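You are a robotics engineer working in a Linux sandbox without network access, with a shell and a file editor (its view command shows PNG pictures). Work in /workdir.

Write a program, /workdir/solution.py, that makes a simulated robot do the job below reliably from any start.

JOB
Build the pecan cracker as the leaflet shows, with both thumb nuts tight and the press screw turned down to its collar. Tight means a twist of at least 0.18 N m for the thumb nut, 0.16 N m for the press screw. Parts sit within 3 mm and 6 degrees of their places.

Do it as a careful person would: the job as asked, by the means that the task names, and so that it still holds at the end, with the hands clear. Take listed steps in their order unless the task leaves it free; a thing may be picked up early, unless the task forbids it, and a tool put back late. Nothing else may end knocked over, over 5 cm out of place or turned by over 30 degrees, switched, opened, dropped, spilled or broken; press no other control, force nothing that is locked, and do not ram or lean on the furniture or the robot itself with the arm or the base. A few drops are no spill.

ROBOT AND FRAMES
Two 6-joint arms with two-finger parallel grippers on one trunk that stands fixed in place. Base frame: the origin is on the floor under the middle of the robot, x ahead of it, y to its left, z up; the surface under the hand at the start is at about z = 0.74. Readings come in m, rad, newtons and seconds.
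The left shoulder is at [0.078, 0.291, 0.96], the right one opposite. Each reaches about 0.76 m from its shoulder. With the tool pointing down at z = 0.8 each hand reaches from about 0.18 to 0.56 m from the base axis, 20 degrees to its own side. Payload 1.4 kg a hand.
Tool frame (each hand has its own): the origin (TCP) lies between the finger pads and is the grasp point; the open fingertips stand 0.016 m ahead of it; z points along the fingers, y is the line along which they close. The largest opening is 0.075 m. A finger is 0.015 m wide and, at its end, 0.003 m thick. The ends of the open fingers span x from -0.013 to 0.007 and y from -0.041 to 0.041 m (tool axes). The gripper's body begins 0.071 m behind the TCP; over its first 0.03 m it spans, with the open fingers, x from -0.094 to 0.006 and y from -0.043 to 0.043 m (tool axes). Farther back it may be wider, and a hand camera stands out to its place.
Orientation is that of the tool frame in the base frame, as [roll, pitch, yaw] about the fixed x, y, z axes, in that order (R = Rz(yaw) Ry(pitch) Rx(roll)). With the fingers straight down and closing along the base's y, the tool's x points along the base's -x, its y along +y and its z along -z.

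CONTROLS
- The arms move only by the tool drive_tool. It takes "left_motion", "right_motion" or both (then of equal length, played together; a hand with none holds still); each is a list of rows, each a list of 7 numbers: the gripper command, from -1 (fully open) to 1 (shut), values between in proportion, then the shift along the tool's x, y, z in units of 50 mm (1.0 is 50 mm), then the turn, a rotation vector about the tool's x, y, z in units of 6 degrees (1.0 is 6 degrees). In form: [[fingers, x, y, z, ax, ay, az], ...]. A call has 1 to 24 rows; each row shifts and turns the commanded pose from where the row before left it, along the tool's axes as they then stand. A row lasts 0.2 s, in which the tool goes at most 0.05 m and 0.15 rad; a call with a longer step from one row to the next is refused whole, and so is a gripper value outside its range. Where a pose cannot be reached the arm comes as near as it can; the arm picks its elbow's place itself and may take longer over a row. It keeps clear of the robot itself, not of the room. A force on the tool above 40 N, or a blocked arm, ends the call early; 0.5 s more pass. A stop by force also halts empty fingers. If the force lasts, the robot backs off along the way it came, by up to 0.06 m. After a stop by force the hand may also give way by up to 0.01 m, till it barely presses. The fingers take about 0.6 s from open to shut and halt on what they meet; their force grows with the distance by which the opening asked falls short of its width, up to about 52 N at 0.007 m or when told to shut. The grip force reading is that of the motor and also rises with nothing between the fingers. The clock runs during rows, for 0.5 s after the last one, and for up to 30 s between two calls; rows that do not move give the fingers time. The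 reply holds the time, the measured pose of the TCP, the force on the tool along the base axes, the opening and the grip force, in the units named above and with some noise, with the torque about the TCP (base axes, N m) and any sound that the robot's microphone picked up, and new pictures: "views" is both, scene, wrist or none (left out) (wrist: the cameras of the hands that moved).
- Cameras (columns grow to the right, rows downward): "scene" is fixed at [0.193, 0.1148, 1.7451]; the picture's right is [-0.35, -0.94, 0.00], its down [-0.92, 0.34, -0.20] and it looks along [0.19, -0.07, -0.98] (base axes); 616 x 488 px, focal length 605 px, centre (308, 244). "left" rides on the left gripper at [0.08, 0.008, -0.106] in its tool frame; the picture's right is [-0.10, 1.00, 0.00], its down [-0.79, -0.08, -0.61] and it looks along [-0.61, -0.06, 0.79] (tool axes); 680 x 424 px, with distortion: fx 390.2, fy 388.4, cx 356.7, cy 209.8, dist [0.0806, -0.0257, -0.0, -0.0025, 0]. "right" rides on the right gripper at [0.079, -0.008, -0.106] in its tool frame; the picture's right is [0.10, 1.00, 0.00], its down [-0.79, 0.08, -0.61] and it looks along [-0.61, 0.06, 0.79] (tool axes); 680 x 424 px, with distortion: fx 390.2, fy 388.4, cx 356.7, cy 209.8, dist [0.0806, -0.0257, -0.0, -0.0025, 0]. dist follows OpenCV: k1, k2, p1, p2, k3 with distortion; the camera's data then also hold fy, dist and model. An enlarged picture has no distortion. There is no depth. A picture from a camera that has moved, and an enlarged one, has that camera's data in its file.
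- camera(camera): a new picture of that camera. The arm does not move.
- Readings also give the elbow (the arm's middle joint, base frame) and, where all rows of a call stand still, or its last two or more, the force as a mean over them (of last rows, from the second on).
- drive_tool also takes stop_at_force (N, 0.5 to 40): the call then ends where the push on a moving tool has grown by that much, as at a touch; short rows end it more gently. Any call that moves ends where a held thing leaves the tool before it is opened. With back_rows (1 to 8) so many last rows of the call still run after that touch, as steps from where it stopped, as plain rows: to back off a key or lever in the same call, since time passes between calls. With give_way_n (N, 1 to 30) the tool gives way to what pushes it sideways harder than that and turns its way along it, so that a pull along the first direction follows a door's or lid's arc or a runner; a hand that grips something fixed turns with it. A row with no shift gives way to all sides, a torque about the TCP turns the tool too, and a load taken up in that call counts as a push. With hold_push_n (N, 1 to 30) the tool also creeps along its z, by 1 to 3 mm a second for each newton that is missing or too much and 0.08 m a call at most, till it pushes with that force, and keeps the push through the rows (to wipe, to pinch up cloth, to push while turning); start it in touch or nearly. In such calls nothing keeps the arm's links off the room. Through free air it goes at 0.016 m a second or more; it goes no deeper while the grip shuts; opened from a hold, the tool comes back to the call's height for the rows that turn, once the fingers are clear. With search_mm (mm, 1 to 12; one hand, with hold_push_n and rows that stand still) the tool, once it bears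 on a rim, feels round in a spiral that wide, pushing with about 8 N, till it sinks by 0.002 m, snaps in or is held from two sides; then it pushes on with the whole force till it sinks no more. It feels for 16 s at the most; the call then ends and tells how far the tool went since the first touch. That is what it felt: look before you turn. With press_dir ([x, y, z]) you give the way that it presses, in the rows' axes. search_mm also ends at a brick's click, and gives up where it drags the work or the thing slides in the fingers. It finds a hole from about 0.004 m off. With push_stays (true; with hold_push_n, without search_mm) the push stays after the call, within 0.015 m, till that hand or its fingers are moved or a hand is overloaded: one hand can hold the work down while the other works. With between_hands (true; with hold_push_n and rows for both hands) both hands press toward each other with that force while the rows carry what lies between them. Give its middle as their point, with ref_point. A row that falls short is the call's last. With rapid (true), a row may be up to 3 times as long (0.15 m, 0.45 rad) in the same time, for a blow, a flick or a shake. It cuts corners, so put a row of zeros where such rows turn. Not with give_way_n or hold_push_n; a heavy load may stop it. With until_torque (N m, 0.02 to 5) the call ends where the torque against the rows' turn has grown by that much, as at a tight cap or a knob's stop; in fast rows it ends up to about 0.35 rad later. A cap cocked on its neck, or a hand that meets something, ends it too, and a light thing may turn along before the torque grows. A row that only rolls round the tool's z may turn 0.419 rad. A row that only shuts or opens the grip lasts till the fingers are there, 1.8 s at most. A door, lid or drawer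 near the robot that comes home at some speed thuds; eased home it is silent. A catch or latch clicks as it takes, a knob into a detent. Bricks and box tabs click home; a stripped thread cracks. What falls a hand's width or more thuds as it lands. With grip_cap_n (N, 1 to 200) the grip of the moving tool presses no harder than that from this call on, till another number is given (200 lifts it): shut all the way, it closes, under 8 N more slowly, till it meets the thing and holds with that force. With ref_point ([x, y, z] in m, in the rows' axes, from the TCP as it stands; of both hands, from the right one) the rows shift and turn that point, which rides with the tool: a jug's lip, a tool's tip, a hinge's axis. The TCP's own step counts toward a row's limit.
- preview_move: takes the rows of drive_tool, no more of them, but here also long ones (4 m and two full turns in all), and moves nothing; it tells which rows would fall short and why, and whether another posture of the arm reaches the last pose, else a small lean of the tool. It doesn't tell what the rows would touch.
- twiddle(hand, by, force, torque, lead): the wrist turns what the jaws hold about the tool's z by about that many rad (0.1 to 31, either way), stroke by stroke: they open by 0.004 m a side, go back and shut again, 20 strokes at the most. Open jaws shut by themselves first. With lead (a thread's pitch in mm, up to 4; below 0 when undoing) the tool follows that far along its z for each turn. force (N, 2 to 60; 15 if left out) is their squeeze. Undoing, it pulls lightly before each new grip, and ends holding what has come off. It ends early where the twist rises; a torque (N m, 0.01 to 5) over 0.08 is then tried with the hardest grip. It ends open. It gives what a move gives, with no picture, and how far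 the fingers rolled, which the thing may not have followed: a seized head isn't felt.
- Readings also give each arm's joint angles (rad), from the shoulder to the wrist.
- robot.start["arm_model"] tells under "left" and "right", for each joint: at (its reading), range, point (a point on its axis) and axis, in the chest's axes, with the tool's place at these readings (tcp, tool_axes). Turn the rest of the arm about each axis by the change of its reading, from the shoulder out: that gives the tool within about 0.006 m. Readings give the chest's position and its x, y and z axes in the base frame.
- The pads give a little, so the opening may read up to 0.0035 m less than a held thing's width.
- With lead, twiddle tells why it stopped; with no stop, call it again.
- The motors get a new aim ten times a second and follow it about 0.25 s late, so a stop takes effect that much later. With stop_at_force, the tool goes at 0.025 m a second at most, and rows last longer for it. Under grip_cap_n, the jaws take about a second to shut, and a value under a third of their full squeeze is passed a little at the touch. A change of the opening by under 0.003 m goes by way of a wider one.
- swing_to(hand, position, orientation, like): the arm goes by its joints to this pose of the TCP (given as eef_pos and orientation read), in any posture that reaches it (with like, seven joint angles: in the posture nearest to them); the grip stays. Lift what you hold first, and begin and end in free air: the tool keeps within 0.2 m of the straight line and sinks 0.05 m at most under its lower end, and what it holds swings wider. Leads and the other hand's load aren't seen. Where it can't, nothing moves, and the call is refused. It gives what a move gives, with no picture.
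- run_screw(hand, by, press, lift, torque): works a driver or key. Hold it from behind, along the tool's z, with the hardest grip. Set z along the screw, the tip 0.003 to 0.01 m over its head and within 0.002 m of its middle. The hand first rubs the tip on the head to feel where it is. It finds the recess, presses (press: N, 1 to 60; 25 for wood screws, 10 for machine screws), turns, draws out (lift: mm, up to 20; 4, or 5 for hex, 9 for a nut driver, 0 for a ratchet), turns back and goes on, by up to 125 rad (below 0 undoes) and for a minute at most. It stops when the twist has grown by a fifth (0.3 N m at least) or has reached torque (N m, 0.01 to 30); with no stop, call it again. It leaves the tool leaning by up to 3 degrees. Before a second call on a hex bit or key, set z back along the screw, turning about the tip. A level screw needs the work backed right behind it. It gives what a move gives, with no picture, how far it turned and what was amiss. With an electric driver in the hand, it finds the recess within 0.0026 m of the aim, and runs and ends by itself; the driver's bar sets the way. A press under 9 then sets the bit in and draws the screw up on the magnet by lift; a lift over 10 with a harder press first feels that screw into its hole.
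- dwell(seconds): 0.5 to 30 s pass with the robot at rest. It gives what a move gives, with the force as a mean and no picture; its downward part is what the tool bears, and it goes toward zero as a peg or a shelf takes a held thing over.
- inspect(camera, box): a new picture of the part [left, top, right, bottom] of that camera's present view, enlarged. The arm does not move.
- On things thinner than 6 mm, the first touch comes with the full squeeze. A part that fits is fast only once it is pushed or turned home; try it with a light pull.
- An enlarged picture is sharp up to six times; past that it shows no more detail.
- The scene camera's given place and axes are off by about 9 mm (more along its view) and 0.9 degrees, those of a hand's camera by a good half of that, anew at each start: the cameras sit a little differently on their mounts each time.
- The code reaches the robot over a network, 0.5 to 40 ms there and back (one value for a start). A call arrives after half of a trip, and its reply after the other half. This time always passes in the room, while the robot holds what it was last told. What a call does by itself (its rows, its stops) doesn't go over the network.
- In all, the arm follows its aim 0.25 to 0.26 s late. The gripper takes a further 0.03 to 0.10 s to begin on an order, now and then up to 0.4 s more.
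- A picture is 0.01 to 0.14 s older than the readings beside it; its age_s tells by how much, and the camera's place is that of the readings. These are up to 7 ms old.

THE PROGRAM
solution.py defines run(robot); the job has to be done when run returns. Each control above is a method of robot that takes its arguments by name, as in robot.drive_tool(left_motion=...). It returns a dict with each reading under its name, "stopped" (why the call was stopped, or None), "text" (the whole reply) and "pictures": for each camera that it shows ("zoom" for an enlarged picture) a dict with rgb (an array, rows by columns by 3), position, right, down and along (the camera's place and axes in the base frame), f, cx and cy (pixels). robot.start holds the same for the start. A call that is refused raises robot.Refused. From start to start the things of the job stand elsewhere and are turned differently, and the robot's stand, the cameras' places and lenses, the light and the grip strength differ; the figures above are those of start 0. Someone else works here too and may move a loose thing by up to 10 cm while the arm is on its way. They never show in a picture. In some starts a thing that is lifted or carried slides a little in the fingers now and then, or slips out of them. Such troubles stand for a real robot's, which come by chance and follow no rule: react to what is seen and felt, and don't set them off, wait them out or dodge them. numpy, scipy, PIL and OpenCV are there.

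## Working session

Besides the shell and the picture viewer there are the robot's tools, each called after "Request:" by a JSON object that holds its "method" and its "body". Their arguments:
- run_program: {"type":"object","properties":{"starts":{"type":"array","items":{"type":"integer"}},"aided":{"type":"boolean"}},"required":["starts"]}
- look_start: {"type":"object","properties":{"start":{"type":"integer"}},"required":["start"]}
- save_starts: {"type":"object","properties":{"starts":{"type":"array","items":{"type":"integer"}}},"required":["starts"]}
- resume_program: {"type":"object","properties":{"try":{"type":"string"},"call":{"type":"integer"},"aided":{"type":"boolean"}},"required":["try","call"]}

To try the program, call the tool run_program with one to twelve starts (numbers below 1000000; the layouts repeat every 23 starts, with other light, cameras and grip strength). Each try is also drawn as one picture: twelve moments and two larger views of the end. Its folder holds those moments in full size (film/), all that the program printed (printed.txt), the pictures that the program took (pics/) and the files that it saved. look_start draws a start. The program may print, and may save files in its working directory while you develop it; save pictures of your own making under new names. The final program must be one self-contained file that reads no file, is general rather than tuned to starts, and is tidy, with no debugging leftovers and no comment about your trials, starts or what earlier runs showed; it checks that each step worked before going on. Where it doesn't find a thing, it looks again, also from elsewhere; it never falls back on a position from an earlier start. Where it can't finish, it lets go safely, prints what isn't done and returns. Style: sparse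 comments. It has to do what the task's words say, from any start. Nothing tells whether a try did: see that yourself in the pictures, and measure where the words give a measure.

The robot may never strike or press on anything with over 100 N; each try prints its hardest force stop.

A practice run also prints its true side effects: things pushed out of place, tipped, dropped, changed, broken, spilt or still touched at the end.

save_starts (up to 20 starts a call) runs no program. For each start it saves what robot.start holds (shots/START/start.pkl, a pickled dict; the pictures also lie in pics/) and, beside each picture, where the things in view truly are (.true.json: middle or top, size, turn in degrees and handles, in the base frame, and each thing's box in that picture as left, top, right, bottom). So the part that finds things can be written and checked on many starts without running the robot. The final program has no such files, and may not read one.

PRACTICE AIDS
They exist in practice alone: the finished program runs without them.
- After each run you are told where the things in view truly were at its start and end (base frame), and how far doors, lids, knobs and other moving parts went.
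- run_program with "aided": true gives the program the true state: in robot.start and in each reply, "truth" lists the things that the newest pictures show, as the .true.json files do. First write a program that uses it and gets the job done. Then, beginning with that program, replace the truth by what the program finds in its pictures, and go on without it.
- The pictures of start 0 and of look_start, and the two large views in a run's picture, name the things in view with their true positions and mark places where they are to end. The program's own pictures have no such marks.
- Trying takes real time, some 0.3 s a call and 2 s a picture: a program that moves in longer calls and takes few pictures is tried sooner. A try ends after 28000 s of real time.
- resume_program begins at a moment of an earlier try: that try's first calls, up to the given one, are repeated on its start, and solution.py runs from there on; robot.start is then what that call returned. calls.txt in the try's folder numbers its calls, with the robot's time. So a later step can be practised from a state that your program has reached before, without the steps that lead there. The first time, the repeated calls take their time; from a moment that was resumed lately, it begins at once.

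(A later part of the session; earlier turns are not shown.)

```bash
cd /workdir/runs; sed -n 721,880p 024_start2/trace.txt | grep -E "exam|pull|TROUBLE|trace|END" | cut -c1-200; cat 024_start2/printed.txt | tail -30
```

```text
1589   pull False idle 0.11 [0.11, 0.13, 0.12, 0.12, 0.13, 0.11]
1596   trace 23 True [  0.54   2.49 160.69] h-98 lag [ 0.05  1.38 -1.31  0.95 -0.5  -1.32] F [-5.7, 0.2, -0.3] T [0.13, 0.15, 0.1] w 46.2/9.3
1606   trace 23 False [ -2.67   0.69 158.85] h8 lag [-0.03 -0.18 -0.18 -0.12 -0.27 -1.07] F [-0.3, 0.0, -0.4] T [0.09, 0.01, 0.08] w 46.1/14.6
1610    exam left Screw:0.80/104 Screw:0.72/105 OK [448.99 242.26 824.  ] d [-0.1  -0.13 -0.22 -0.69 -1.01 59.98] | press screw err [-0.77 -0.69  0.5 ] tilt 0 yaw 0.1
1628   pull False idle 0.11 [0.09, 0.11, 0.11, 0.15, 0.1, 0.13]
1634   trace 19 False [  0.08   2.44 159.38] h-75 lag [ 0.13 -0.24 -0.13  0.08 -0.05 -0.74] F [2.8, 0.4, 0.5] T [-0.07, -0.08, 0.06] w 46.4/9.7
1638    exam left Screw:0.79/105 Screw:0.70/105 OK [448.8  242.52 824.06] d [-0.29  0.13  0.65 -1.08  0.11 60.44] | press screw err [-0.48  0.14  0.56] tilt 0 yaw 0.2
1657   pull False idle 0.11 [0.11, 0.15, 0.09, 0.14, 0.13, 0.13]
1662   trace 16 True [  0.28   1.37 159.2 ] h-98 lag [-0.18  1.17 -1.27  1.03 -0.46 -1.72] F [-7.1, 0.7, -0.6] T [0.12, 0.16, 0.1] w 46.4/9.6
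1666    exam left Screw:0.71/103 Screw:0.70/104 OK [449.15 242.21 822.99] d [ 0.05 -0.15 -0.48 -0.97 -0.14  0.1 ] | press screw err [ 0.05 -0.15  0.48] tilt 0 yaw 0.5
1673   trace 23 False [  0.29   2.44 158.83] h-98 lag [ 0.12 -0.1  -0.13 -0.09  0.05 -0.09] F [-2.0, -0.1, -1.3] T [0.03, 0.16, -0.02] w 46.1/15.4
1677    exam left Screw:0.73/104 Screw:0.74/103 OK [448.93 242.13 821.87] d [-0.16 -0.25 -0.36 -0.85  0.59 60.13] | press screw err [-0.02 -0.23  0.37] tilt 0 yaw 0.2
1695   pull False idle 0.11 [0.13, 0.12, 0.15, 0.09, 0.08, 0.1]
1700   trace 20 True [  0.98   2.85 156.81] h-98 lag [ 0.48  1.2  -1.22  0.96 -1.35 -1.35] F [-7.2, 2.2, 1.0] T [0.09, -0.11, 0.13] w 46.4/10.2
1708   trace 22 False [ -3.05   2.16 155.88] h-11 lag [-0.04 -0.17 -0.16 -0.06 -0.04 -0.42] F [0.2, 0.2, 0.1] T [0.04, 0.0, -0.04] w 46.4/15.3
1712    exam left Screw:0.79/105 Screw:0.71/105 OK [449.17 242.63 820.19] d [ 0.08  0.26 -0.55 -0.28 -1.25  0.17] | press screw err [-0.65 -0.19 -0.32] tilt 0 yaw -0.3
1730   pull False idle 0.11 [0.12, 0.11, 0.11, 0.13, 0.13, 0.14]
1736   trace 16 False [  0.63   2.41 156.09] h-78 lag [ 0.12 -0.22 -0.08 -0.11  0.1  -0.07] F [0.2, 1.2, -0.1] T [-0.04, -0.21, -0.02] w 46.3/14.9
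1740    exam left Screw:0.78/104 Screw:0.75/104 OK [448.71 242.1  820.35] d [-0.42 -0.21  0.68 -1.03 -0.22 -0.15] | press screw err [-0.44 -0.23  0.84] tilt 0 yaw -0.5
1760   pull False idle 0.11 [0.12, 0.11, 0.12, 0.12, 0.08, 0.12]
1767   trace 23 False [ -2.02  -1.43 155.28] h47 lag [ 0.1  -0.15 -0.12 -0.33 -0.16 -1.64] F [-1.1, -0.7, 0.0] T [0.1, 0.0, 0.09] w 46.4/10.0
1771    exam left Screw:0.79/106 Screw:0.75/104 OK [449.22 242.61 819.39] d [ 0.11  0.3  -0.74 -0.01 -1.13 59.48] | press screw err [-0.4  -0.73 -0.12] tilt 0 yaw 0.3
1790   pull False idle 0.11 [0.1, 0.14, 0.13, 0.12, 0.15, 0.13]
1796   trace 16 False [ -1.91   1.   155.23] h1 lag [ 0.02 -0.12 -0.17  0.06 -0.09 -0.82] F [-0.4, -0.6, 0.7] T [0.04, 0.05, 0.01] w 46.4/14.6
1800    exam left Screw:0.90/105 Screw:0.78/105 OK [449.06 242.09 819.38] d [-0.08 -0.19  0.18 -0.87 -0.84 60.03] | press screw err [-0.67 -0.7  -0.13] tilt 0 yaw -0.1
1818   pull False idle 0.12 [0.09, 0.14, 0.15, 0.15, 0.14, 0.21]
1824   trace 18 False [ -2.73   1.49 154.97] h-4 lag [ 0.08 -0.14 -0.13  0.02  0.09 -0.27] F [0.8, -0.5, -0.5] T [-0.02, -0.01, -0.05] w 46.3/15.0
1828    exam left Screw:0.27/103 Screw:0.71/106 OK [448.68 242.62 819.11] d [-0.45  0.36  0.   -0.28 -0.89 25.69] | press screw err [-0.92 -0.33 -0.39] tilt 0 yaw -0.2
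1834   pull True idle 0.12 [-0.07, -0.06, 0.18, 0.35, 0.4, 0.6]
1839    exam left Screw:0.84/102 Screw:0.89/101 OK [449.25 242.69 819.06] d [ 0.13  0.42 -0.06  0.16 -0.54 58.78] | press screw err [ 0.   -0.56 -0.44] tilt 0 yaw -0.4
1839  TROUBLE the press screw binds before it is down
1848    exam left Screw:0.91/101 Screw:0.90/101 OK [448.65 242.77 818.52] d [-0.47  0.5  -0.55  0.01 -0.97  0.38] | press screw err [-0.99 -0.24 -0.99] tilt 0 yaw 0.0
1853   trace 16 False [ -1.84   0.62 153.67] h2 lag [ 0.07 -0.16 -0.13  0.03  0.13  0.07] F [-1.7, 0.6, -0.2] T [0.01, -0.09, -0.04] w 45.4/15.2
1857    exam left Screw:0.87/107 Screw:0.75/107 OK [448.88 242.12 819.28] d [-0.28 -0.1   0.85 -0.72 -0.7  78.31] | press screw err [-0.73 -0.81 -0.22] tilt 0 yaw -1.0
1862   pull True idle 0.10 [-0.02, -0.07, -0.03, -0.08, 0.28, 0.42]
1867    exam left Screw:0.90/100 Screw:0.96/100 OK [449.12 242.42 819.11] d [-0.02  0.19 -0.19  0.11 -0.78  0.81] | press screw err [-0.39 -0.66 -0.39] tilt 0 yaw -0.2
1867  TROUBLE the press screw binds before it is down
1876    exam left Screw:0.91/101 Screw:0.92/100 OK [449.1  242.64 818.86] d [-0.03  0.41 -0.25 -0.51 -0.97 60.04] | press screw err [-0.59 -0.39 -0.64] tilt 0 yaw -0.1
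1881   trace 16 False [ -3.6    0.88 155.51] h8 lag [ 0.05 -0.14 -0.06 -0.04  0.01 -0.54] F [-0.8, 0.2, -1.5] T [-0.04, -0.03, 0.04] w 44.9/12.4
1885    exam left Screw:0.91/102 Screw:0.79/102 OK [449.08 242.28 819.2 ] d [-0.07  0.06  0.39 -0.21 -0.91 14.05] | press screw err [-0.53 -0.66 -0.31] tilt 0 yaw -0.5
1892   pull True idle 0.10 [-0.1, 0.26, 0.35, 0.37, 0.36, 0.56]
1897    exam left Screw:0.89/101 Screw:0.91/101 OK [449.44 242.43 819.38] d [ 0.31  0.21  0.17  0.07 -0.56 -1.7 ] | press screw err [ 0.08 -0.61 -0.13] tilt 0 yaw -0.2
1897  TROUBLE the press screw binds before it is down
1901 END 2645.7 cpu 132.577902324
Setback with the bridge on the posts: the bridge sits badly in the hand
Setback with the press screw down to its collar: the press screw does not slide home
Setback with the press screw down to its collar: the press screw binds before it is down
Setback with the press screw down to its collar: the press screw binds before it is down
Setback with the press screw down to its collar: the press screw binds before it is down
Not done: the press screw down to its collar
```

View /workdir/runs/024_start2/film.png

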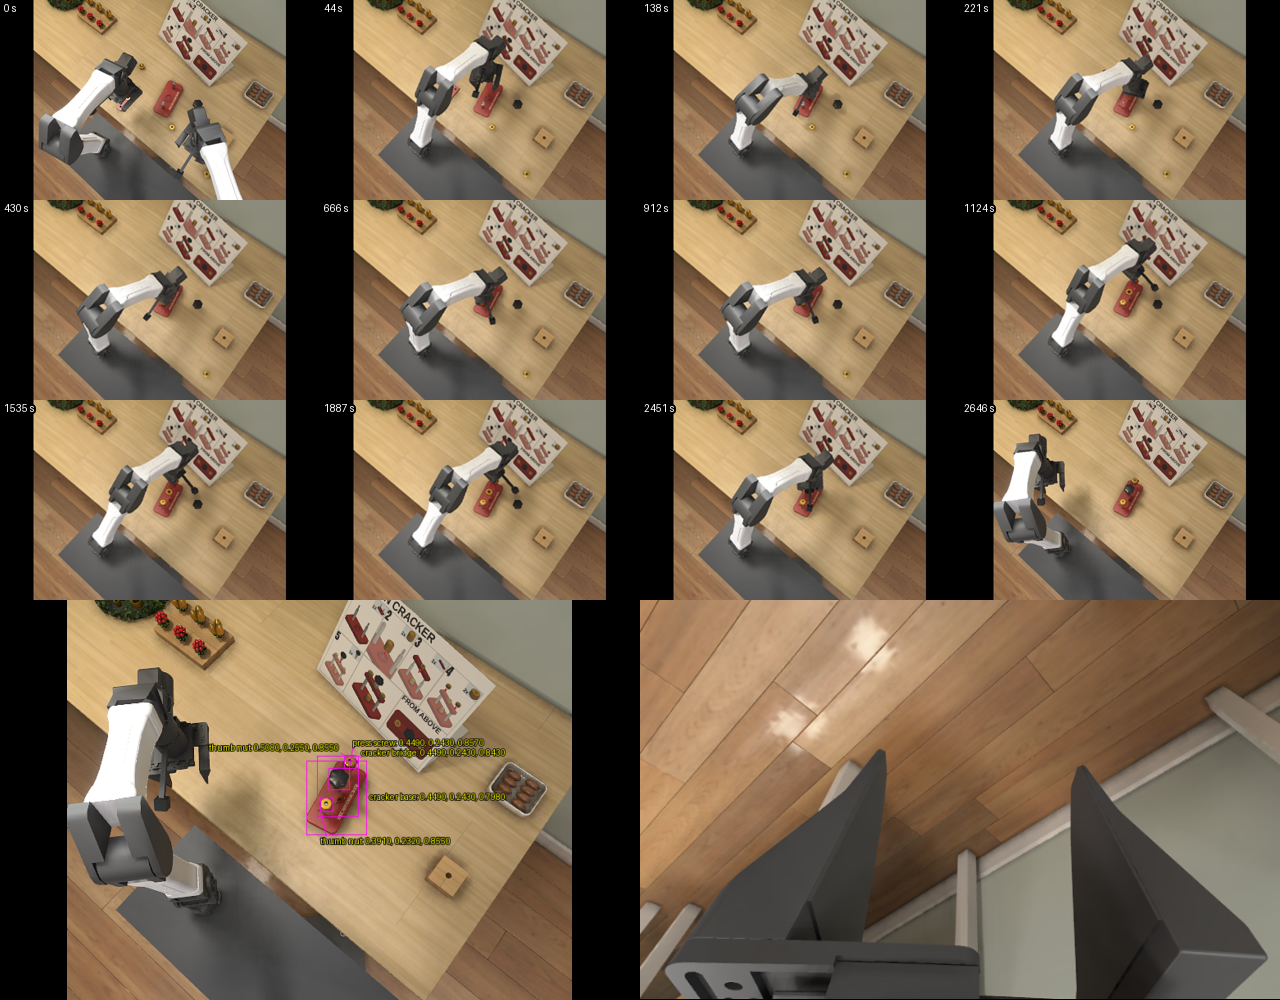

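```bash
cd /workdir/runs; ls 024_start2/pics | tail -12; ls 024_start2/film; tail -5 024_start2/calls.txt | cut -c1-200; cat ../dev/ex.py; cat ../dev/ld.py; cat ../dev/mont.py
```

```text
936_left.json
936_left.png
937_zoom.json
937_zoom.png
965_left.json
965_left.png
966_zoom.json
966_zoom.png
995_left.json
995_left.png
996_zoom.json
996_zoom.png
00_0s.png
01_44s.png
02_138s.png
03_221s.png
04_430s.png
05_666s.png
06_912s.png
07_1124s.png
08_1535s.png
09_1887s.png
10_2451s.png
11_2646s.png
1897 2638.3 s inspect
1898 2639.3 s swing_to
1899 2640.4 s drive_tool
1900 2641.8 s drive_tool
1901 2645.7 s drive_tool
exec(open('/workdir/dev/ld.py').read())
import json,sys
def picture(run,call):
    d=glob.glob(f'/workdir/runs/{run}')+glob.glob(f'/workdir/runs/{run}_*'); d=d[0]
    cs=[int(l.split()[0]) for l in open(d+'/calls.txt') if l.split()[-1] in('camera','inspect')]
    fs=sorted((p for p in glob.glob(d+'/pics/*.png') if '/000_' not in p),key=lambda p:int(p.split('/')[-1].split('_')[0])); f=fs[cs.index(call)-len(cs)]
    j=json.load(open(f[:-4]+'.json')); j['rgb']=cv2.imread(f)[...,::-1]; return j
def load_exam(run,e):
    vs=[View(picture(run,e[k])) for k in('view','zoom')]
    for v in vs: v.blockers=[(globals()[s] if isinstance(s,str) else Fingers(s),p) for s,p in e['blockers']]
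    return vs
def show(run,calls,out='/tmp/m.png',sc=1):
    E=log(run)['exam']; ims=[]
    for c in calls:
        e=[e for e in E if e['zoom']==c][0]; v,z=load_exam(run,e); n=len(e['shapes']); k=int(np.argmax(e['score'][n:]))
        f=Fit(z,e['M'][n+k],[(globals()[e['shapes'][k]],np.eye(4))],[1e-6]*6,(3,)); ims.append(overlay(z,f))
    h=min(i.shape[0] for i in ims); cv2.imwrite(out,cv2.resize(np.hstack([i[:h] for i in ims]),None,fx=sc,fy=sc))
if __name__=='__main__' and len(sys.argv)>2: show(sys.argv[1],[int(a) for a in sys.argv[2:]])
for n in ('a_math','b_view','c_arm','d_plan','e_job','dbg'): exec(open('/workdir/dev/'+n+'.py').read())
from plot import *
def mm(v):
    v = np.asarray(v); return np.r_[v[:3] * 1e3, np.degrees(v[3:])]
def log(run=None):
    p=(glob.glob(f'/workdir/runs/{run}/log.pkl')+glob.glob(f'/workdir/runs/{run}_*/log.pkl'))[0]; return pickle.load(open(p,'rb'))
START=pickle.load(open('/workdir/shots/0/start.pkl','rb'))
CH={s:Chain(START['arm_model'][s],shift(0,0,.96)) for s in ('left','right')}
np.set_printoptions(precision=2, suppress=True, linewidth=200)
import sys
from PIL import Image, ImageDraw
out=sys.argv[1]; cols=int(sys.argv[2]); sc=float(sys.argv[3]); fs=sys.argv[4:]
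ims=[Image.open(f).convert('RGB') for f in fs]
w=int(max(i.width for i in ims)*sc); h=int(max(i.height for i in ims)*sc)
rows=(len(ims)+cols-1)//cols
M=Image.new('RGB',(w*cols,h*rows))
for k,(i,f) in enumerate(zip(ims,fs)):
    i=i.resize((int(i.width*sc),int(i.height*sc)),Image.LANCZOS) if sc!=1 else i
    ImageDraw.Draw(i).text((3,3),f.split('/')[-1],fill=(0,255,255))
    M.paste(i,(k%cols*w,k//cols*h))
M.save(out)
```

```bash
cd /workdir/runs; grep -vE "^ *[0-9]+ +(sight|settle|shut|STOPPED|pull|trace|inspect)" 024_start3/trace.txt | grep -vE "exam left Nut:[0-9./]+ Nut|exam right Nut:[0-9./]+ Nut" | cut -c1-230 | head -150
```

```text
   2 mount Cup 0
   5  survey scene
   7   exam scene Base:0.96/288 Base:0.93/290 OK [364.44 -11.26 739.49] d [ 0.93 -0.68 -0.51 -0.03  0.31  0.05] | cracker base err [-11.24  -0.24  -0.01] tilt 0 yaw -0.8
   9   exam scene Bridge:0.92/227 Bridge:0.97/227 OK [433.53 166.12 740.18] d [ 2.52 -1.01  0.18 -0.09  0.08  0.3 ] | cracker bridge err [-9.45 -1.87  0.18] tilt 0 yaw -0.5
  10   exam scene Cup:0.60/120 Nut:0.86/207 Cup:0.40/120 Nut:0.77/206 OK [ 514.4  -191.89  737.67] d [ 2.67 -3.76 -2.33 -0.03  0.02  5.93] | thumb nut err [-11.59  -4.88  -1.83] tilt 0 yaw 0.9
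  11   exam scene Cup:0.71/120 Nut:0.85/212 Cup:0.48/120 Nut:0.75/211 OK [192.39 -56.53 739.4 ] d [-0.79 -1.2  -0.6  -0.02  0.04 -0.51] | thumb nut err [-12.6   -0.53  -0.1 ] tilt 0 yaw 1.5
  12   exam scene Cup:0.63/120 Nut:0.67/219 Cup:0.86/120 Nut:0.23/218 OK [190.06  83.11 736.32] d [-1.08 -0.35 -3.68 -0.08  0.06  0.  ] | anvil cup err [-10.93   0.13  -3.68] tilt 0 yaw -0.0
  13   exam scene Screw:0.50/111 Screw:0.88/114 OK [ 201.64 -190.55  751.57] d [-1.69  3.48 11.57 -0.03  0.11 29.58] | press screw err [-15.3    3.49  12.07] tilt 0 yaw -0.4
  14   exam scene Screw:0.44/64 Screw:0.21/68 NO [300.32 524.19 740.22] d [-1.6   9.16  0.22 -0.   -0.   41.3 ] | cracker bridge err [-142.69  356.19   25.72] tilt 0 yaw -29.7
  14  calibrate right
  23   survey right .
  24    exam right Cup:0.47/120 Nut:0.81/205 Cup:0.33/120 Nut:0.85/208 OK [ 523.63 -187.44  740.37] d [ 0.51 -0.72  0.67 -0.15 -0.2   6.59] | thumb nut err [-2.4  -0.42  0.87] tilt 0 yaw 1.6
  26   survey right .
  27    exam right Bridge:0.94/224 Bridge:0.99/224 OK [441.21 169.2  736.78] d [ 3.21  9.28 -2.73 -0.12 -0.08 -0.59] | cracker bridge err [-1.81  1.23 -3.22] tilt 0 yaw -0.3
  28    exam right Cup:0.88/120 Nut:0.50/206 Cup:1.00/120 Nut:0.40/205 OK [196.57  85.56 736.62] d [ 0.09  0.75 -2.89 -0.13 -0.1   0.  ] | anvil cup err [-4.45  2.59 -3.38] tilt 0 yaw 0.0
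  30   survey right .
  31    exam right Cup:0.62/120 Nut:0.90/207 Cup:0.36/120 Nut:0.81/206 OK [201.84 -55.5  740.12] d [-1.76  2.27  0.6   0.02 -0.   14.68] | thumb nut err [-3.16  0.49  0.62] tilt 0 yaw 1.7
  33   survey right .
  35   survey right .
  35   fingers True 8 2.2 [1.51 6.28 2.35 0.17 0.03 0.31] [-0.27 -0.02  0.46  0.66  0.29  1.17]
  35  calibrate left
  45   survey left .
  46    exam left Screw:0.64/141 Screw:0.70/142 OK [ 219.36 -190.12  744.16] d [ 7.09 10.45  4.21 -0.19  0.14 29.79] | press screw err [2.42 4.02 4.66] tilt 0 yaw -0.2
  48   survey left .
  49    exam left Cup:0.01/93 Nut:0.02/123 Cup:0.00/120 Nut:0.00/157 NO [468.44 246.96 740.15] d [-2.52 -9.07  0.   -0.   -0.    0.  ] | cracker bridge err [25.44 78.96  1.15] tilt 0 yaw -0.0
  51   survey left .
  53   survey left .
  54    exam left Bridge:0.15/155 Bridge:0.12/172 NO [585.47 187.79 738.64] d [ 5.69 -5.57 -1.53 -0.01  0.02  0.65] | cracker bridge err [142.48  19.79  -1.36] tilt 0 yaw -4.3
  56   survey left .
  56   fingers True 8 0.6 [ -2.56  -0.07 -10.96   0.28   0.01  -0.05] [ 0.67 -0.17 -0.04 -1.77 -0.07 -2.49]
  56  KEPT 56
  56  fetch Cup 0
  56   confirm right Cup[196.57  85.56 739.5 ] 0.184
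  56    overlook right . 0.184 Cup[196.57  85.56 739.5 ]
  63    exam right Cup:0.87/120 Nut:0.50/212 Cup:0.99/120 Nut:0.54/208 OK [205.63  85.52 739.95] d [ 9.06 -0.04  0.44 -0.01  0.18 -0.  ] | anvil cup err [ 4.67  2.52 -0.05] tilt 0 yaw -0.0
  63    survey right .
  65   plan Grip(8.8 right p-8 take29 put32 sw0)
  65   pick Cup[205.63  85.52 739.5 ] Grip(8.8 right p-8 take29 put32 sw0)
  72    TROUBLE the anvil cup is not between the fingers
  72 recover
  75 mount Cup 0
  75  KEPT 75
  75  fetch Cup 0
  77   survey scene
  79    exam scene Cup:0.68/120 Nut:0.73/215 Cup:0.40/120 Nut:0.43/215 NO [267.01 109.02 740.21] d [-1.91  0.72  0.16 -0.    0.01  0.81] | anvil cup err [ 4.01 -2.98 -4.29] tilt 0 yaw -4.2
  80    exam scene Screw:0.41/68 Screw:0.19/72 NO [312.81 515.95 740.28] d [-2.09  5.61  0.23 -0.02 -0.02 -2.84] | cracker bridge err [-130.2   347.96   25.78] tilt 0 yaw -13.8
  81   survey left
  83    exam left Cup:0.97/120 Nut:0.57/208 Cup:0.96/120 Nut:0.36/207 OK [267.11 108.04 733.6 ] d [ 0.06 -2.39 -6.45  0.2   0.07  0.  ] | anvil cup err [ 4.13 -4.01 -6.4 ] tilt 0 yaw 0.0
  83   confirm right Cup[267.11 108.04 740.05] 1.625
  83    overlook right . 1.625 Cup[267.11 108.04 740.05]
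  89    exam right Cup:0.57/120 Nut:0.50/210 Cup:0.47/120 Nut:0.40/208 NO [267.25 111.75 736.38] d [ 0.14  3.71 -3.67  0.04 -0.01 -0.  ] | anvil cup err [ 4.25 -0.26 -3.62] tilt 0 yaw -0.0
  89    survey right .
  90     exam right Cup:0.57/120 Nut:0.50/208 Cup:0.46/120 Nut:0.43/208 NO [267.22 111.85 736.26] d [ 0.54 -2.17 -3.79  0.02 -0.01 -0.  ] | anvil cup err [ 4.22 -0.16 -3.74] tilt 0 yaw 0.0
  92   survey scene
  94    exam scene Cup:0.66/120 Nut:0.70/216 Cup:0.39/120 Nut:0.44/215 NO [266.98 109.05 740.4 ] d [-1.89  0.77  0.36  0.01  0.01  0.78] | anvil cup err [ 3.98 -2.95 -4.1 ] tilt 0 yaw -4.2
  95    exam scene Screw:0.41/69 Screw:0.16/74 NO [316.76 516.88 740.07] d [-0.31  6.64  0.03  0.    0.02  0.82] | cracker bridge err [-126.23  348.88   25.57] tilt 0 yaw -10.2
  96   survey left
  98    exam left Cup:0.97/120 Nut:0.51/207 Cup:0.96/120 Nut:0.38/207 OK [267.61 107.75 733.3 ] d [ 1.15 -2.95 -6.75  0.18  0.1   0.  ] | anvil cup err [ 4.63 -4.29 -6.7 ] tilt 0 yaw 0.0
  98   confirm right Cup[267.61 107.75 740.05] 1.624
  98    overlook right . 1.624 Cup[267.61 107.75 740.05]
 104    exam right Cup:0.56/120 Nut:0.55/208 Cup:0.43/120 Nut:0.43/209 NO [266.97 111.6  735.33] d [-0.64  3.84 -4.72  0.03  0.04 -0.  ] | anvil cup err [ 3.98 -0.41 -4.67] tilt 0 yaw 0.0
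 104    survey right .
 105     exam right Cup:0.58/120 Nut:0.52/208 Cup:0.46/120 Nut:0.41/211 NO [266.97 111.75 735.35] d [ 0.54 -1.46 -4.7   0.02  0.03 -0.  ] | anvil cup err [ 3.98 -0.25 -4.65] tilt 0 yaw -0.0
 107   survey scene
 109    exam scene Cup:0.67/120 Nut:0.73/215 Cup:0.41/120 Nut:0.42/214 NO [267.03 109.06 740.18] d [-1.87  0.7   0.13  0.    0.01  0.65] | anvil cup err [ 4.03 -2.94 -4.32] tilt 0 yaw -4.4
 110    exam scene Screw:0.47/64 Screw:0.17/70 NO [315.12 520.47 740.35] d [-0.89  9.01  0.3  -0.05  0.01 44.98] | cracker bridge err [-127.88  352.5    25.85] tilt 0 yaw -26.0
 111   survey left
 113    exam left Cup:0.96/120 Nut:0.53/208 Cup:0.96/120 Nut:0.37/208 OK [267.05 107.63 733.58] d [ 0.13 -2.43 -6.47  0.18  0.08  0.  ] | anvil cup err [ 4.07 -4.41 -6.42] tilt 0 yaw -0.0
 113   confirm right Cup[267.05 107.63 740.05] 1.625
 113    overlook right . 1.625 Cup[267.05 107.63 740.05]
 119    exam right Cup:0.57/120 Nut:0.54/209 Cup:0.46/120 Nut:0.42/208 NO [266.69 111.35 735.5 ] d [-0.36  3.72 -4.55  0.01  0.04 -0.  ] | anvil cup err [ 3.7  -0.65 -4.5 ] tilt 0 yaw -0.0
 119    survey right .
 120     exam right Cup:0.89/120 Nut:0.52/208 Cup:0.98/120 Nut:0.42/208 OK [266.52 112.55 738.63] d [ 0.18 -0.52 -1.42  0.02 -0.    0.  ] | anvil cup err [ 3.52  0.55 -1.37] tilt 0 yaw 0.0
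 120   confirm right Cup[266.52 112.55 740.05] 1.631
 120    overlook right . 1.631 Cup[266.52 112.55 740.05]
 124    exam right Cup:0.57/120 Nut:0.52/208 Cup:0.47/120 Nut:0.41/210 NO [267.77 111.49 735.11] d [ 1.25 -1.06 -4.94  0.05  0.02 -0.  ] | anvil cup err [ 4.78 -0.52 -4.89] tilt 0 yaw 0.0
 124    survey right .
 125     exam right Cup:0.84/120 Nut:0.51/208 Cup:0.98/120 Nut:0.42/208 OK [267.65 112.63 738.58] d [ 0.66 -0.49 -1.47  0.07  0.    0.  ] | anvil cup err [ 4.65  0.62 -1.42] tilt 0 yaw -0.0
 125   confirm right Cup[267.65 112.63 740.05] 1.629
 125    overlook right . 1.629 Cup[267.65 112.63 740.05]
 129    exam right Cup:0.54/120 Nut:0.50/208 Cup:0.47/120 Nut:0.39/211 NO [267.87 111.99 735.88] d [ 0.22 -0.65 -4.17  0.05 -0.   -0.  ] | anvil cup err [ 4.87 -0.02 -4.12] tilt 0 yaw 0.0
 129    survey right .
 130     exam right Cup:0.54/120 Nut:0.56/208 Cup:0.48/120 Nut:0.43/208 NO [267.89 111.94 735.85] d [ 1.24 -1.24 -4.19  0.03  0.   -0.  ] | anvil cup err [ 4.89 -0.06 -4.15] tilt 0 yaw -0.0
 130   TROUBLE no grip on the anvil cup leads to its place
 130 recover
 132 mount Cup 0
 132  KEPT 132
 132  fetch Cup 0
 134   survey scene
 136    exam scene Cup:0.67/120 Nut:0.72/215 Cup:0.40/120 Nut:0.43/215 NO [267.   109.01 740.23] d [-2.05  0.72  0.18  0.    0.01  0.78] | anvil cup err [ 4.   -2.99 -4.27] tilt 0 yaw -4.2
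 137    exam scene Screw:0.45/66 Screw:0.17/70 NO [315.06 520.31 740.32] d [-0.73  9.12  0.27 -0.03 -0.   44.69] | cracker bridge err [-127.95  352.32   25.82] tilt 0 yaw -26.3
 138   survey left
 140    exam left Cup:0.97/120 Nut:0.53/206 Cup:0.95/120 Nut:0.34/207 OK [267.22 108.05 733.65] d [ 0.33 -2.36 -6.4   0.19  0.08  0.  ] | anvil cup err [ 4.24 -4.   -6.35] tilt 0 yaw 0.0
 141    exam left Screw:0.31/135 Screw:0.14/138 NO [ 466.91 -272.29  738.34] d [-13.07  24.59  -1.71  -0.     0.    -1.88] | oak block err [ 61.92 -32.29  15.84] tilt 0 yaw -1.9
 141   confirm right Cup[267.22 108.05 740.05] 1.625
 141    overlook right . 1.625 Cup[267.22 108.05 740.05]
 147    exam right Cup:0.56/120 Nut:0.52/208 Cup:0.48/120 Nut:0.39/208 NO [267.01 112.19 736.67] d [-0.21  4.14 -3.38  0.04  0.02 -0.  ] | anvil cup err [ 4.01  0.18 -3.33] tilt 0 yaw 0.0
 147    survey right .
 148     exam right Cup:0.56/120 Nut:0.51/208 Cup:0.44/120 Nut:0.39/210 NO [266.96 112.3  736.62] d [ 0.81 -0.76 -3.43  0.03 -0.   -0.  ] | anvil cup err [ 3.96  0.3  -3.38] tilt 0 yaw 0.0
 149     exam right Cup:0.09/76 Nut:0.06/85 Cup:0.02/89 Nut:0.06/107 NO [569.02 347.69 740.6 ] d [13.19 19.31  0.55 -0.01  0.    9.27] | cracker bridge err [126.02 179.69  -2.9 ] tilt 0 yaw -1.7
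 151   survey scene
 153    exam scene Cup:0.67/120 Nut:0.73/215 Cup:0.39/120 Nut:0.43/214 NO [267.03 109.14 740.34] d [-1.93  0.8   0.29 -0.    0.01  0.7 ] | anvil cup err [ 4.03 -2.86 -4.16] tilt 0 yaw -4.3
 154    exam scene Screw:0.46/65 Screw:0.18/72 NO [315.87 517.53 740.14] d [-0.77  6.59  0.09  0.   -0.   -0.83] | cracker bridge err [-127.14  349.53   25.64] tilt 0 yaw -11.8
 155   survey left
 157    exam left Cup:0.97/120 Nut:0.54/206 Cup:0.95/120 Nut:0.37/206 OK [266.6  108.44 733.22] d [ 0.37 -3.   -6.83  0.19  0.13  0.  ] | anvil cup err [ 3.63 -3.61 -6.79] tilt 0 yaw -0.0
 157   confirm right Cup[266.6  108.44 740.05] 1.627
 157    overlook right . 1.627 Cup[266.6  108.44 740.05]
 163    exam right Cup:0.56/120 Nut:0.53/210 Cup:0.45/120 Nut:0.41/208 NO [267.41 111.71 735.89] d [ 0.81  3.27 -4.16  0.02  0.01 -0.  ] | anvil cup err [ 4.42 -0.29 -4.11] tilt 0 yaw 0.0
 163    survey right .
 164     exam right Cup:0.56/120 Nut:0.51/208 Cup:0.46/120 Nut:0.40/209 NO [267.46 111.71 735.97] d [ 0.64 -2.67 -4.07  0.05 -0.01 -0.  ] | anvil cup err [ 4.45 -0.3  -4.03] tilt 0 yaw 0.0
 165     exam right Cup:0.05/86 Nut:0.11/202 Cup:0.02/83 Nut:0.07/206 NO [539.33 316.8  739.7 ] d [-19.29 -14.58  -0.35   0.02  -0.02   5.98] | cracker bridge err [ 96.33 148.79  -3.8 ] tilt 0 yaw -5.0
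 167   survey scene
 169    exam scene Cup:0.68/120 Nut:0.77/216 Cup:0.37/120 Nut:0.31/217 NO [265.06 109.5  739.05] d [-4.48  1.31 -1.   -0.03  0.01  0.  ] | anvil cup err [ 2.06 -2.49 -0.95] tilt 0 yaw -0.0
 170    exam scene Screw:0.45/67 Screw:0.16/70 NO [314.9  516.8  740.15] d [-1.35  6.27  0.1   0.01  0.01 -2.67] | cracker bridge err [-128.1   348.79   25.65] tilt 0 yaw -13.7
 171   survey left
 173    exam left Cup:0.97/120 Nut:0.55/208 Cup:0.97/120 Nut:0.38/208 OK [265.8  108.31 732.8 ] d [-1.17 -2.29 -7.25  0.18  0.16  0.  ] | anvil cup err [ 2.83 -3.74 -7.2 ] tilt 0 yaw 0.0
 173   confirm right Cup[265.8  108.31 740.05] 1.628
 173    overlook right . 1.628 Cup[265.8  108.31 740.05]
 179    exam right Cup:0.57/120 Nut:0.53/208 Cup:0.46/120 Nut:0.40/208 NO [266.95 112.21 736.09] d [ 1.15  3.9  -3.96  0.04  0.06 -0.  ] | anvil cup err [ 3.96  0.2  -3.91] tilt 0 yaw 0.0
 179    survey right .
 180     exam right Cup:0.88/120 Nut:0.57/210 Cup:1.00/120 Nut:0.40/210 OK [266.79 113.29 739.34] d [ 0.16 -0.2  -0.71  0.1  -0.08 -0.  ] | anvil cup err [ 3.77  1.27 -0.66] tilt 0 yaw -0.0
 180   confirm right Cup[266.79 113.29 740.05] 1.457
 180    overlook right . 1.457 Cup[266.79 113.29 740.05]
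 184    exam right Cup:0.86/120 Nut:0.56/210 Cup:0.97/120 Nut:0.42/212 OK [267.52 113.35 739.26] d [ 0.73  0.06 -0.79  0.15  0.11 -0.  ] | anvil cup err [ 4.55  1.31 -0.74] tilt 0 yaw 0.0
 184    survey right .
 186   plan Grip(6.1 right p14 take83 put42 sw0)
 186   pick Cup[267.52 113.35 740.05] Grip(6.1 right p14 take83 put42 sw0)
 191    exam right Cup:0.84/120 Cup:0.99/120 OK [266.3  112.1  740.04] d [-1.22 -1.25 -0.01  0.08  0.14  0.  ] | anvil cup err [3.34 0.08 0.04] tilt 0 yaw -0.0
 194    exam right Cup:0.85/120 Cup:0.98/120 OK [265.96 112.48 740.24] d [-0.34  0.38  0.2   0.13  0.14  0.  ] | anvil cup err [2.99 0.45 0.24] tilt 0 yaw -0.0
 199  KEPT 199
 199  insert Grip(6.1 right p14 take83 put42 sw0) 0
 199   overlook right . 0.727
 205   exam right Cup:0.92/92 Cup:0.99/93 OK [364.59 -34.94 883.89] d [ 1.24  0.44  0.93  0.38 -0.23 -0.03] | anvil cup err [ 3.85 -3.92 -1.46] tilt 14 yaw 0.0
 211   exam right Cup:0.85/93 Cup:1.00/93 OK [380.   -17.96 770.8 ] d [-0.14 -0.18  0.14 -0.12  0.05  0.  ] | anvil cup err [ 5.07 -3.83 -2.2 ] tilt 0 yaw 0.0
 217   sink [-0.08 -0.83 23.11 -0.76  0.02] h41 lag [ 0.01  1.02 -0.14 -0.04  0.04 -0.14] F [-2.2, -0.7, 0.2] T [0.0, 0.01, -0.01] w 27.1/53.3
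 218   let_go right Cup
 223   exam right Cup:0.72/112 Cup:0.78/120 OK [381.92 -15.41 756.01] d [ 0.73  0.53 -1.57 -0.21  0.17 -0.  ] | anvil cup err [ 5.96 -3.36 -1.99] tilt 0 yaw 0.0
 223 mount Bridge 0
 223  KEPT 223
 223  fetch Bridge 0
 223   confirm left Bridge[441.21 169.2  739.5 ] -0.854
 223    overlook left . -0.854 Bridge[441.21 169.2  739.5 ]
 230    exam left Bridge:0.97/220 Bridge:0.98/220 OK [449.6  163.42 737.64] d [ 8.4  -5.78 -1.87  0.06  0.   -0.34] | cracker bridge err [ 6.6  -4.59 -2.36] tilt 0 yaw -0.7
 230    survey left .
 232   plan Grip(1.7 left p14 take-49 put41 sw0)
 232   pick Bridge[449.6  163.42 739.5 ] Grip(1.7 left p14 take-49 put41 sw0)
 238    exam left Bridge:0.98/218 Bridge:0.98/218 OK [451.59 162.26 739.11] d [ 1.99 -1.16 -0.39  0.16  0.01 -0.03] | cracker bridge err [ 8.59 -5.77 -0.89] tilt 0 yaw -0.7
 241    exam left Bridge:0.96/210 Bridge:0.98/210 OK [450.04 162.45 737.69] d [-1.55  0.19 -1.82  0.14  0.06  0.08] | cracker bridge err [ 7.06 -5.58 -2.31] tilt 0 yaw -0.6
 244  KEPT 244
 244  insert Grip(1.7 left p14 take-49 put41 sw0) 0
```

```bash
cd /workdir/dev; python3 ex.py 024_start3 89 79 83 && cp /tmp/m.png /tmp/m1.png; python3 mont.py /tmp/m2.png 2 1 ../runs/024_start2/pics/$(ls ../runs/024_start2/pics | grep zoom.png | sort -n | tail -1) ../runs/024_start2/pics/$(ls ../runs/024_start2/pics | grep left.png | sort -n | tail -1); cd ../runs; grep -vE "^ *[0-9]+ +(sight|settle|shut|STOPPED|pull|trace|inspect)" 024_start3/trace.txt | grep -vE "exam left Nut:[0-9./]+ Nut|exam right Nut:[0-9./]+ Nut" | cut -c1-200 | sed -n 151,260p
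```

```text
 244   overlook left . 0.707
 251   exam left Bridge:0.89/199 Bridge:0.92/199 OK [368.66 -19.58 871.52] d [ 0.16  0.15 -1.84 -0.43  0.72 -0.  ] | cracker bridge err [ 5.06 -3.82 -0.85] tilt 13 yaw -0.8
 258   exam left Bridge:0.93/199 Bridge:0.94/199 OK [378.41 -13.73 857.36] d [ 0.02 -0.05  0.03 -0.1  -0.1   0.01] | cracker bridge err [ 5.58 -3.82 -0.65] tilt 1 yaw -0.8
 271   sink [ -2.58  -0.14 116.57  -0.08  -0.05] h41 lag [ 0.    1.69 -0.6   0.06  0.04  0.17] F [-2.0, 2.8, 1.8] T [-0.11, -0.1, 0.0] w 28.3/52.9
 274   feel_way_in [ 0.83  0.37 90.49  0.02 -0.04] h41 lag [-0.07 -0.75 -0.07  0.02  0.1   0.15] F [-2.1, 2.2, -2.4] T [-0.08, -0.1, -0.05] w 28.3/52.9
 274   let_go left Bridge
 279   exam left Bridge:0.90/181 Bridge:0.89/184 OK [381.92 -16.82 829.59] d [ 0.45 -0.6  -0.27 -0.41  0.36  0.14] | cracker bridge err [ 6.   -4.73 -1.41] tilt 0 yaw -0.7
 279 mount Nut -0.060
 279  KEPT 279
 279  fetch Nut -0.060
 279   confirm left Nut[201.84 -55.5  739.52] -0.493
 279    overlook left . -0.493 Nut[201.84 -55.5  739.52]
 283    exam left Cup:0.67/120 Nut:0.88/214 Cup:0.50/120 Nut:0.95/216 OK [207.02 -59.41 743.34] d [ 5.18 -3.91  3.83 -0.23  0.11 -0.39] | thumb nut err [ 2.03 -3.37  3.84] tilt 0 yaw 1.3
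 283    survey left .
 285   plan Grip(14.2 left p-8 take-28 put-84 sw60)
 285   pick Nut[207.02 -59.41 739.52] Grip(14.2 left p-8 take-28 put-84 sw60)
 295  KEPT 295
 295  insert Grip(14.2 left p-8 take-28 put-84 sw60) -0.060
 295   overlook left . -1.461
 313   sink [-60.26   0.64 115.2    0.1    0.6 ] h-83 lag [ 0.    1.05 -0.08  0.11  0.04 -0.29] F [-4.5, 5.4, 0.8] T [-0.14, -0.31, -0.07] w 26.7/53.2
 314   start_thread left Nut[-60.    0.  113.5] T[343.  30. 872.] 1.047
 317   let_go left Nut
 320  KEPT 320
 320  tighten Nut[-60.    0.  113.5]
 321   plan Grip(3.3 left p14 take46 put46 sw180)
1004   TROUBLE the thumb nut does not come tight
1004 recover
1007 mount Nut -0.060
1007  KEPT 1007
1007  tighten Nut[-60.     0.   106.85]
1008   plan Grip(6.0 left p14 take46 put46 sw180)
1043   let_go left Nut
1048 mount Nut 0.060
1048  KEPT 1048
1048  fetch Nut 0.060
1048   confirm right Nut[ 523.63 -187.44  739.7 ] 0.413
1048    overlook right . 0.413 Nut[ 523.63 -187.44  739.7 ]
1055    exam right Cup:0.57/120 Nut:0.85/208 Cup:0.30/120 Nut:0.98/208 OK [ 526.83 -198.19  737.91] d [  3.21 -10.75  -1.79  -0.11   0.02  -0.57] | thumb nut err [  0.84 -11.17  -1.59] tilt 0 yaw 1.0
1055    survey right .
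1057   plan Grip(3.2 right p14 take12 put123 sw180)
1057   pick Nut[ 526.83 -198.19  739.7 ] Grip(3.2 right p14 take12 put123 sw180)
1075  KEPT 1075
1075  insert Grip(3.2 right p14 take12 put123 sw180) 0.060
1075   overlook right . 2.154
1096   sink [ 59.5    0.19 114.21   1.1    1.48] h123 lag [ 0.27 -0.09  0.48 -0.35  0.06  0.28] F [-6.4, -3.5, -1.6] T [0.05, 0.02, 0.0] w 26.8/53.0
1097   start_thread right Nut[ 60.    0.  113.5] T[422. -64. 873.] 3.142
1101   let_go right Nut
1104  KEPT 1104
1104  tighten Nut[ 60.    0.  113.5]
1105   plan Grip(3.0 right p14 take123 put123 sw180)
1643   let_go right Nut
1648 mount Screw 0
1648  KEPT 1648
1648  fetch Screw 0
1648   confirm right Screw[ 219.36 -190.12  739.96] 0.520
1648    overlook right . 0.520 Screw[ 219.36 -190.12  739.96]
1653    exam right Screw:0.94/103 Screw:0.97/103 OK [ 218.23 -196.1   743.67] d [-1.14 -5.98  3.72  0.08 -0.03 59.68] | press screw err [ 1.23 -2.15  4.17] tilt 0 yaw -0.5
1653    survey right .
1654     exam right Screw:0.03/59 Screw:0.06/62 NO [ 154.58 -204.54  739.49] d [-5.69 -2.42 -0.06 -0.   -0.   45.24] | press screw err [-62.42 -10.54  -0.01] tilt 0 yaw 15.2
1656   plan Grip(5.0 right p7 take329 put121 sw180)
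1656   pick Screw[ 218.23 -196.1   739.96] Grip(5.0 right p7 take329 put121 sw180)
1662    TROUBLE the press screw is not between the fingers
1662 recover
1665 mount Screw 0
1665  KEPT 1665
1665  fetch Screw 0
1666   survey scene
1668    exam scene Screw:0.48/62 Screw:0.17/69 NO [288.21 528.84 739.53] d [-3.14  9.92 -0.02  0.01 -0.01  8.6 ] | berry sprig err [-199.79 -127.17   -8.97] tilt 0 yaw 8.6
1669   survey left
1671   survey left
1673   survey left
1675    exam left Bridge:0.18/197 Bridge:0.13/193 NO [321.57  48.09 739.12] d [-20.37  -9.48  -0.42   0.     0.    -2.65] | anvil cup err [-54.43  60.09 -19.88] tilt 0 yaw 89.7
1676    exam left Cup:0.14/120 Nut:0.08/208 Cup:0.07/120 Nut:0.04/208 NO [187.8  291.2  739.73] d [ -8.77 -10.31   0.19  -0.    -0.05  -0.  ] | thumb nut err [-149.21  257.2  -102.27] tilt 0 yaw -0.0
1677    exam left Cup:0.00/90 Nut:0.00/208 Cup:0.00/107 Nut:0.00/208 NO [239.29 326.49 739.54] d [-9.84  6.07 -0.   -0.    0.   -0.  ] | thumb nut err [ -97.71  292.49 -102.46] tilt 0 yaw 0.0
1678   survey left
1680   survey left
1682   survey left
1684   survey left
1686   survey left
1689   survey right
1691   survey right
1693   survey right
1695    exam right Screw:0.35/107 Screw:0.18/105 NO [ 249.28 -198.96  739.72] d [-11.72   5.46   0.18  -0.01  -0.    -0.42] | press screw err [ 2.28  9.04 21.22] tilt 72 yaw -10.4
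1696   survey right
1698    exam right Bridge:0.20/177 Bridge:0.15/176 NO [439.66 -89.24 739.3 ] d [ 5.62 -4.81 -0.24 -0.    0.   -3.17] | anvil cup err [ 63.66 -77.24 -19.7 ] tilt 0 yaw -21.4
1699   survey right
1701    exam right Screw:0.38/135 Screw:0.19/136 NO [ 656.37 -225.18  739.59] d [-8.98  1.26  0.05 -0.02  0.02 -2.07] | whole pecan err [-11.62   3.83  22.09] tilt 91 yaw -28.1
1702   survey right
1704   survey right
1706   survey right
1707   TROUBLE the press screw was not found
1707 recover
1709 mount Screw 0
1709  KEPT 1709
1709  fetch Screw 0
1710   survey scene
1712    exam scene Screw:0.48/56 Screw:0.23/61 NO [293.2  532.16 739.83] d [-1.53 11.67  0.29  0.02  0.04  5.22] | berry sprig err [-194.78 -123.86   -8.67] tilt 0 yaw 5.2
1713   survey left
1715   survey left
1717   survey left
1719    exam left Bridge:0.16/195 Bridge:0.13/193 NO [322.07  48.41 738.69] d [-20.02  -9.61  -0.85  -0.     0.01  -2.53] | anvil cup err [-53.93  60.41 -20.31] tilt 0 yaw 89.6
1720   survey left
1722   survey left
1724   survey left
1726   survey left
1728   survey left
1731   survey right
1733   survey right
1735   survey right
1737    exam right Screw:0.35/109 Screw:0.18/107 NO [ 248.98 -198.34  740.06] d [-12.1    5.78   0.52   0.03  -0.05  -0.8 ] | press screw err [ 1.95  9.64 21.56] tilt 72 yaw -10.8
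```

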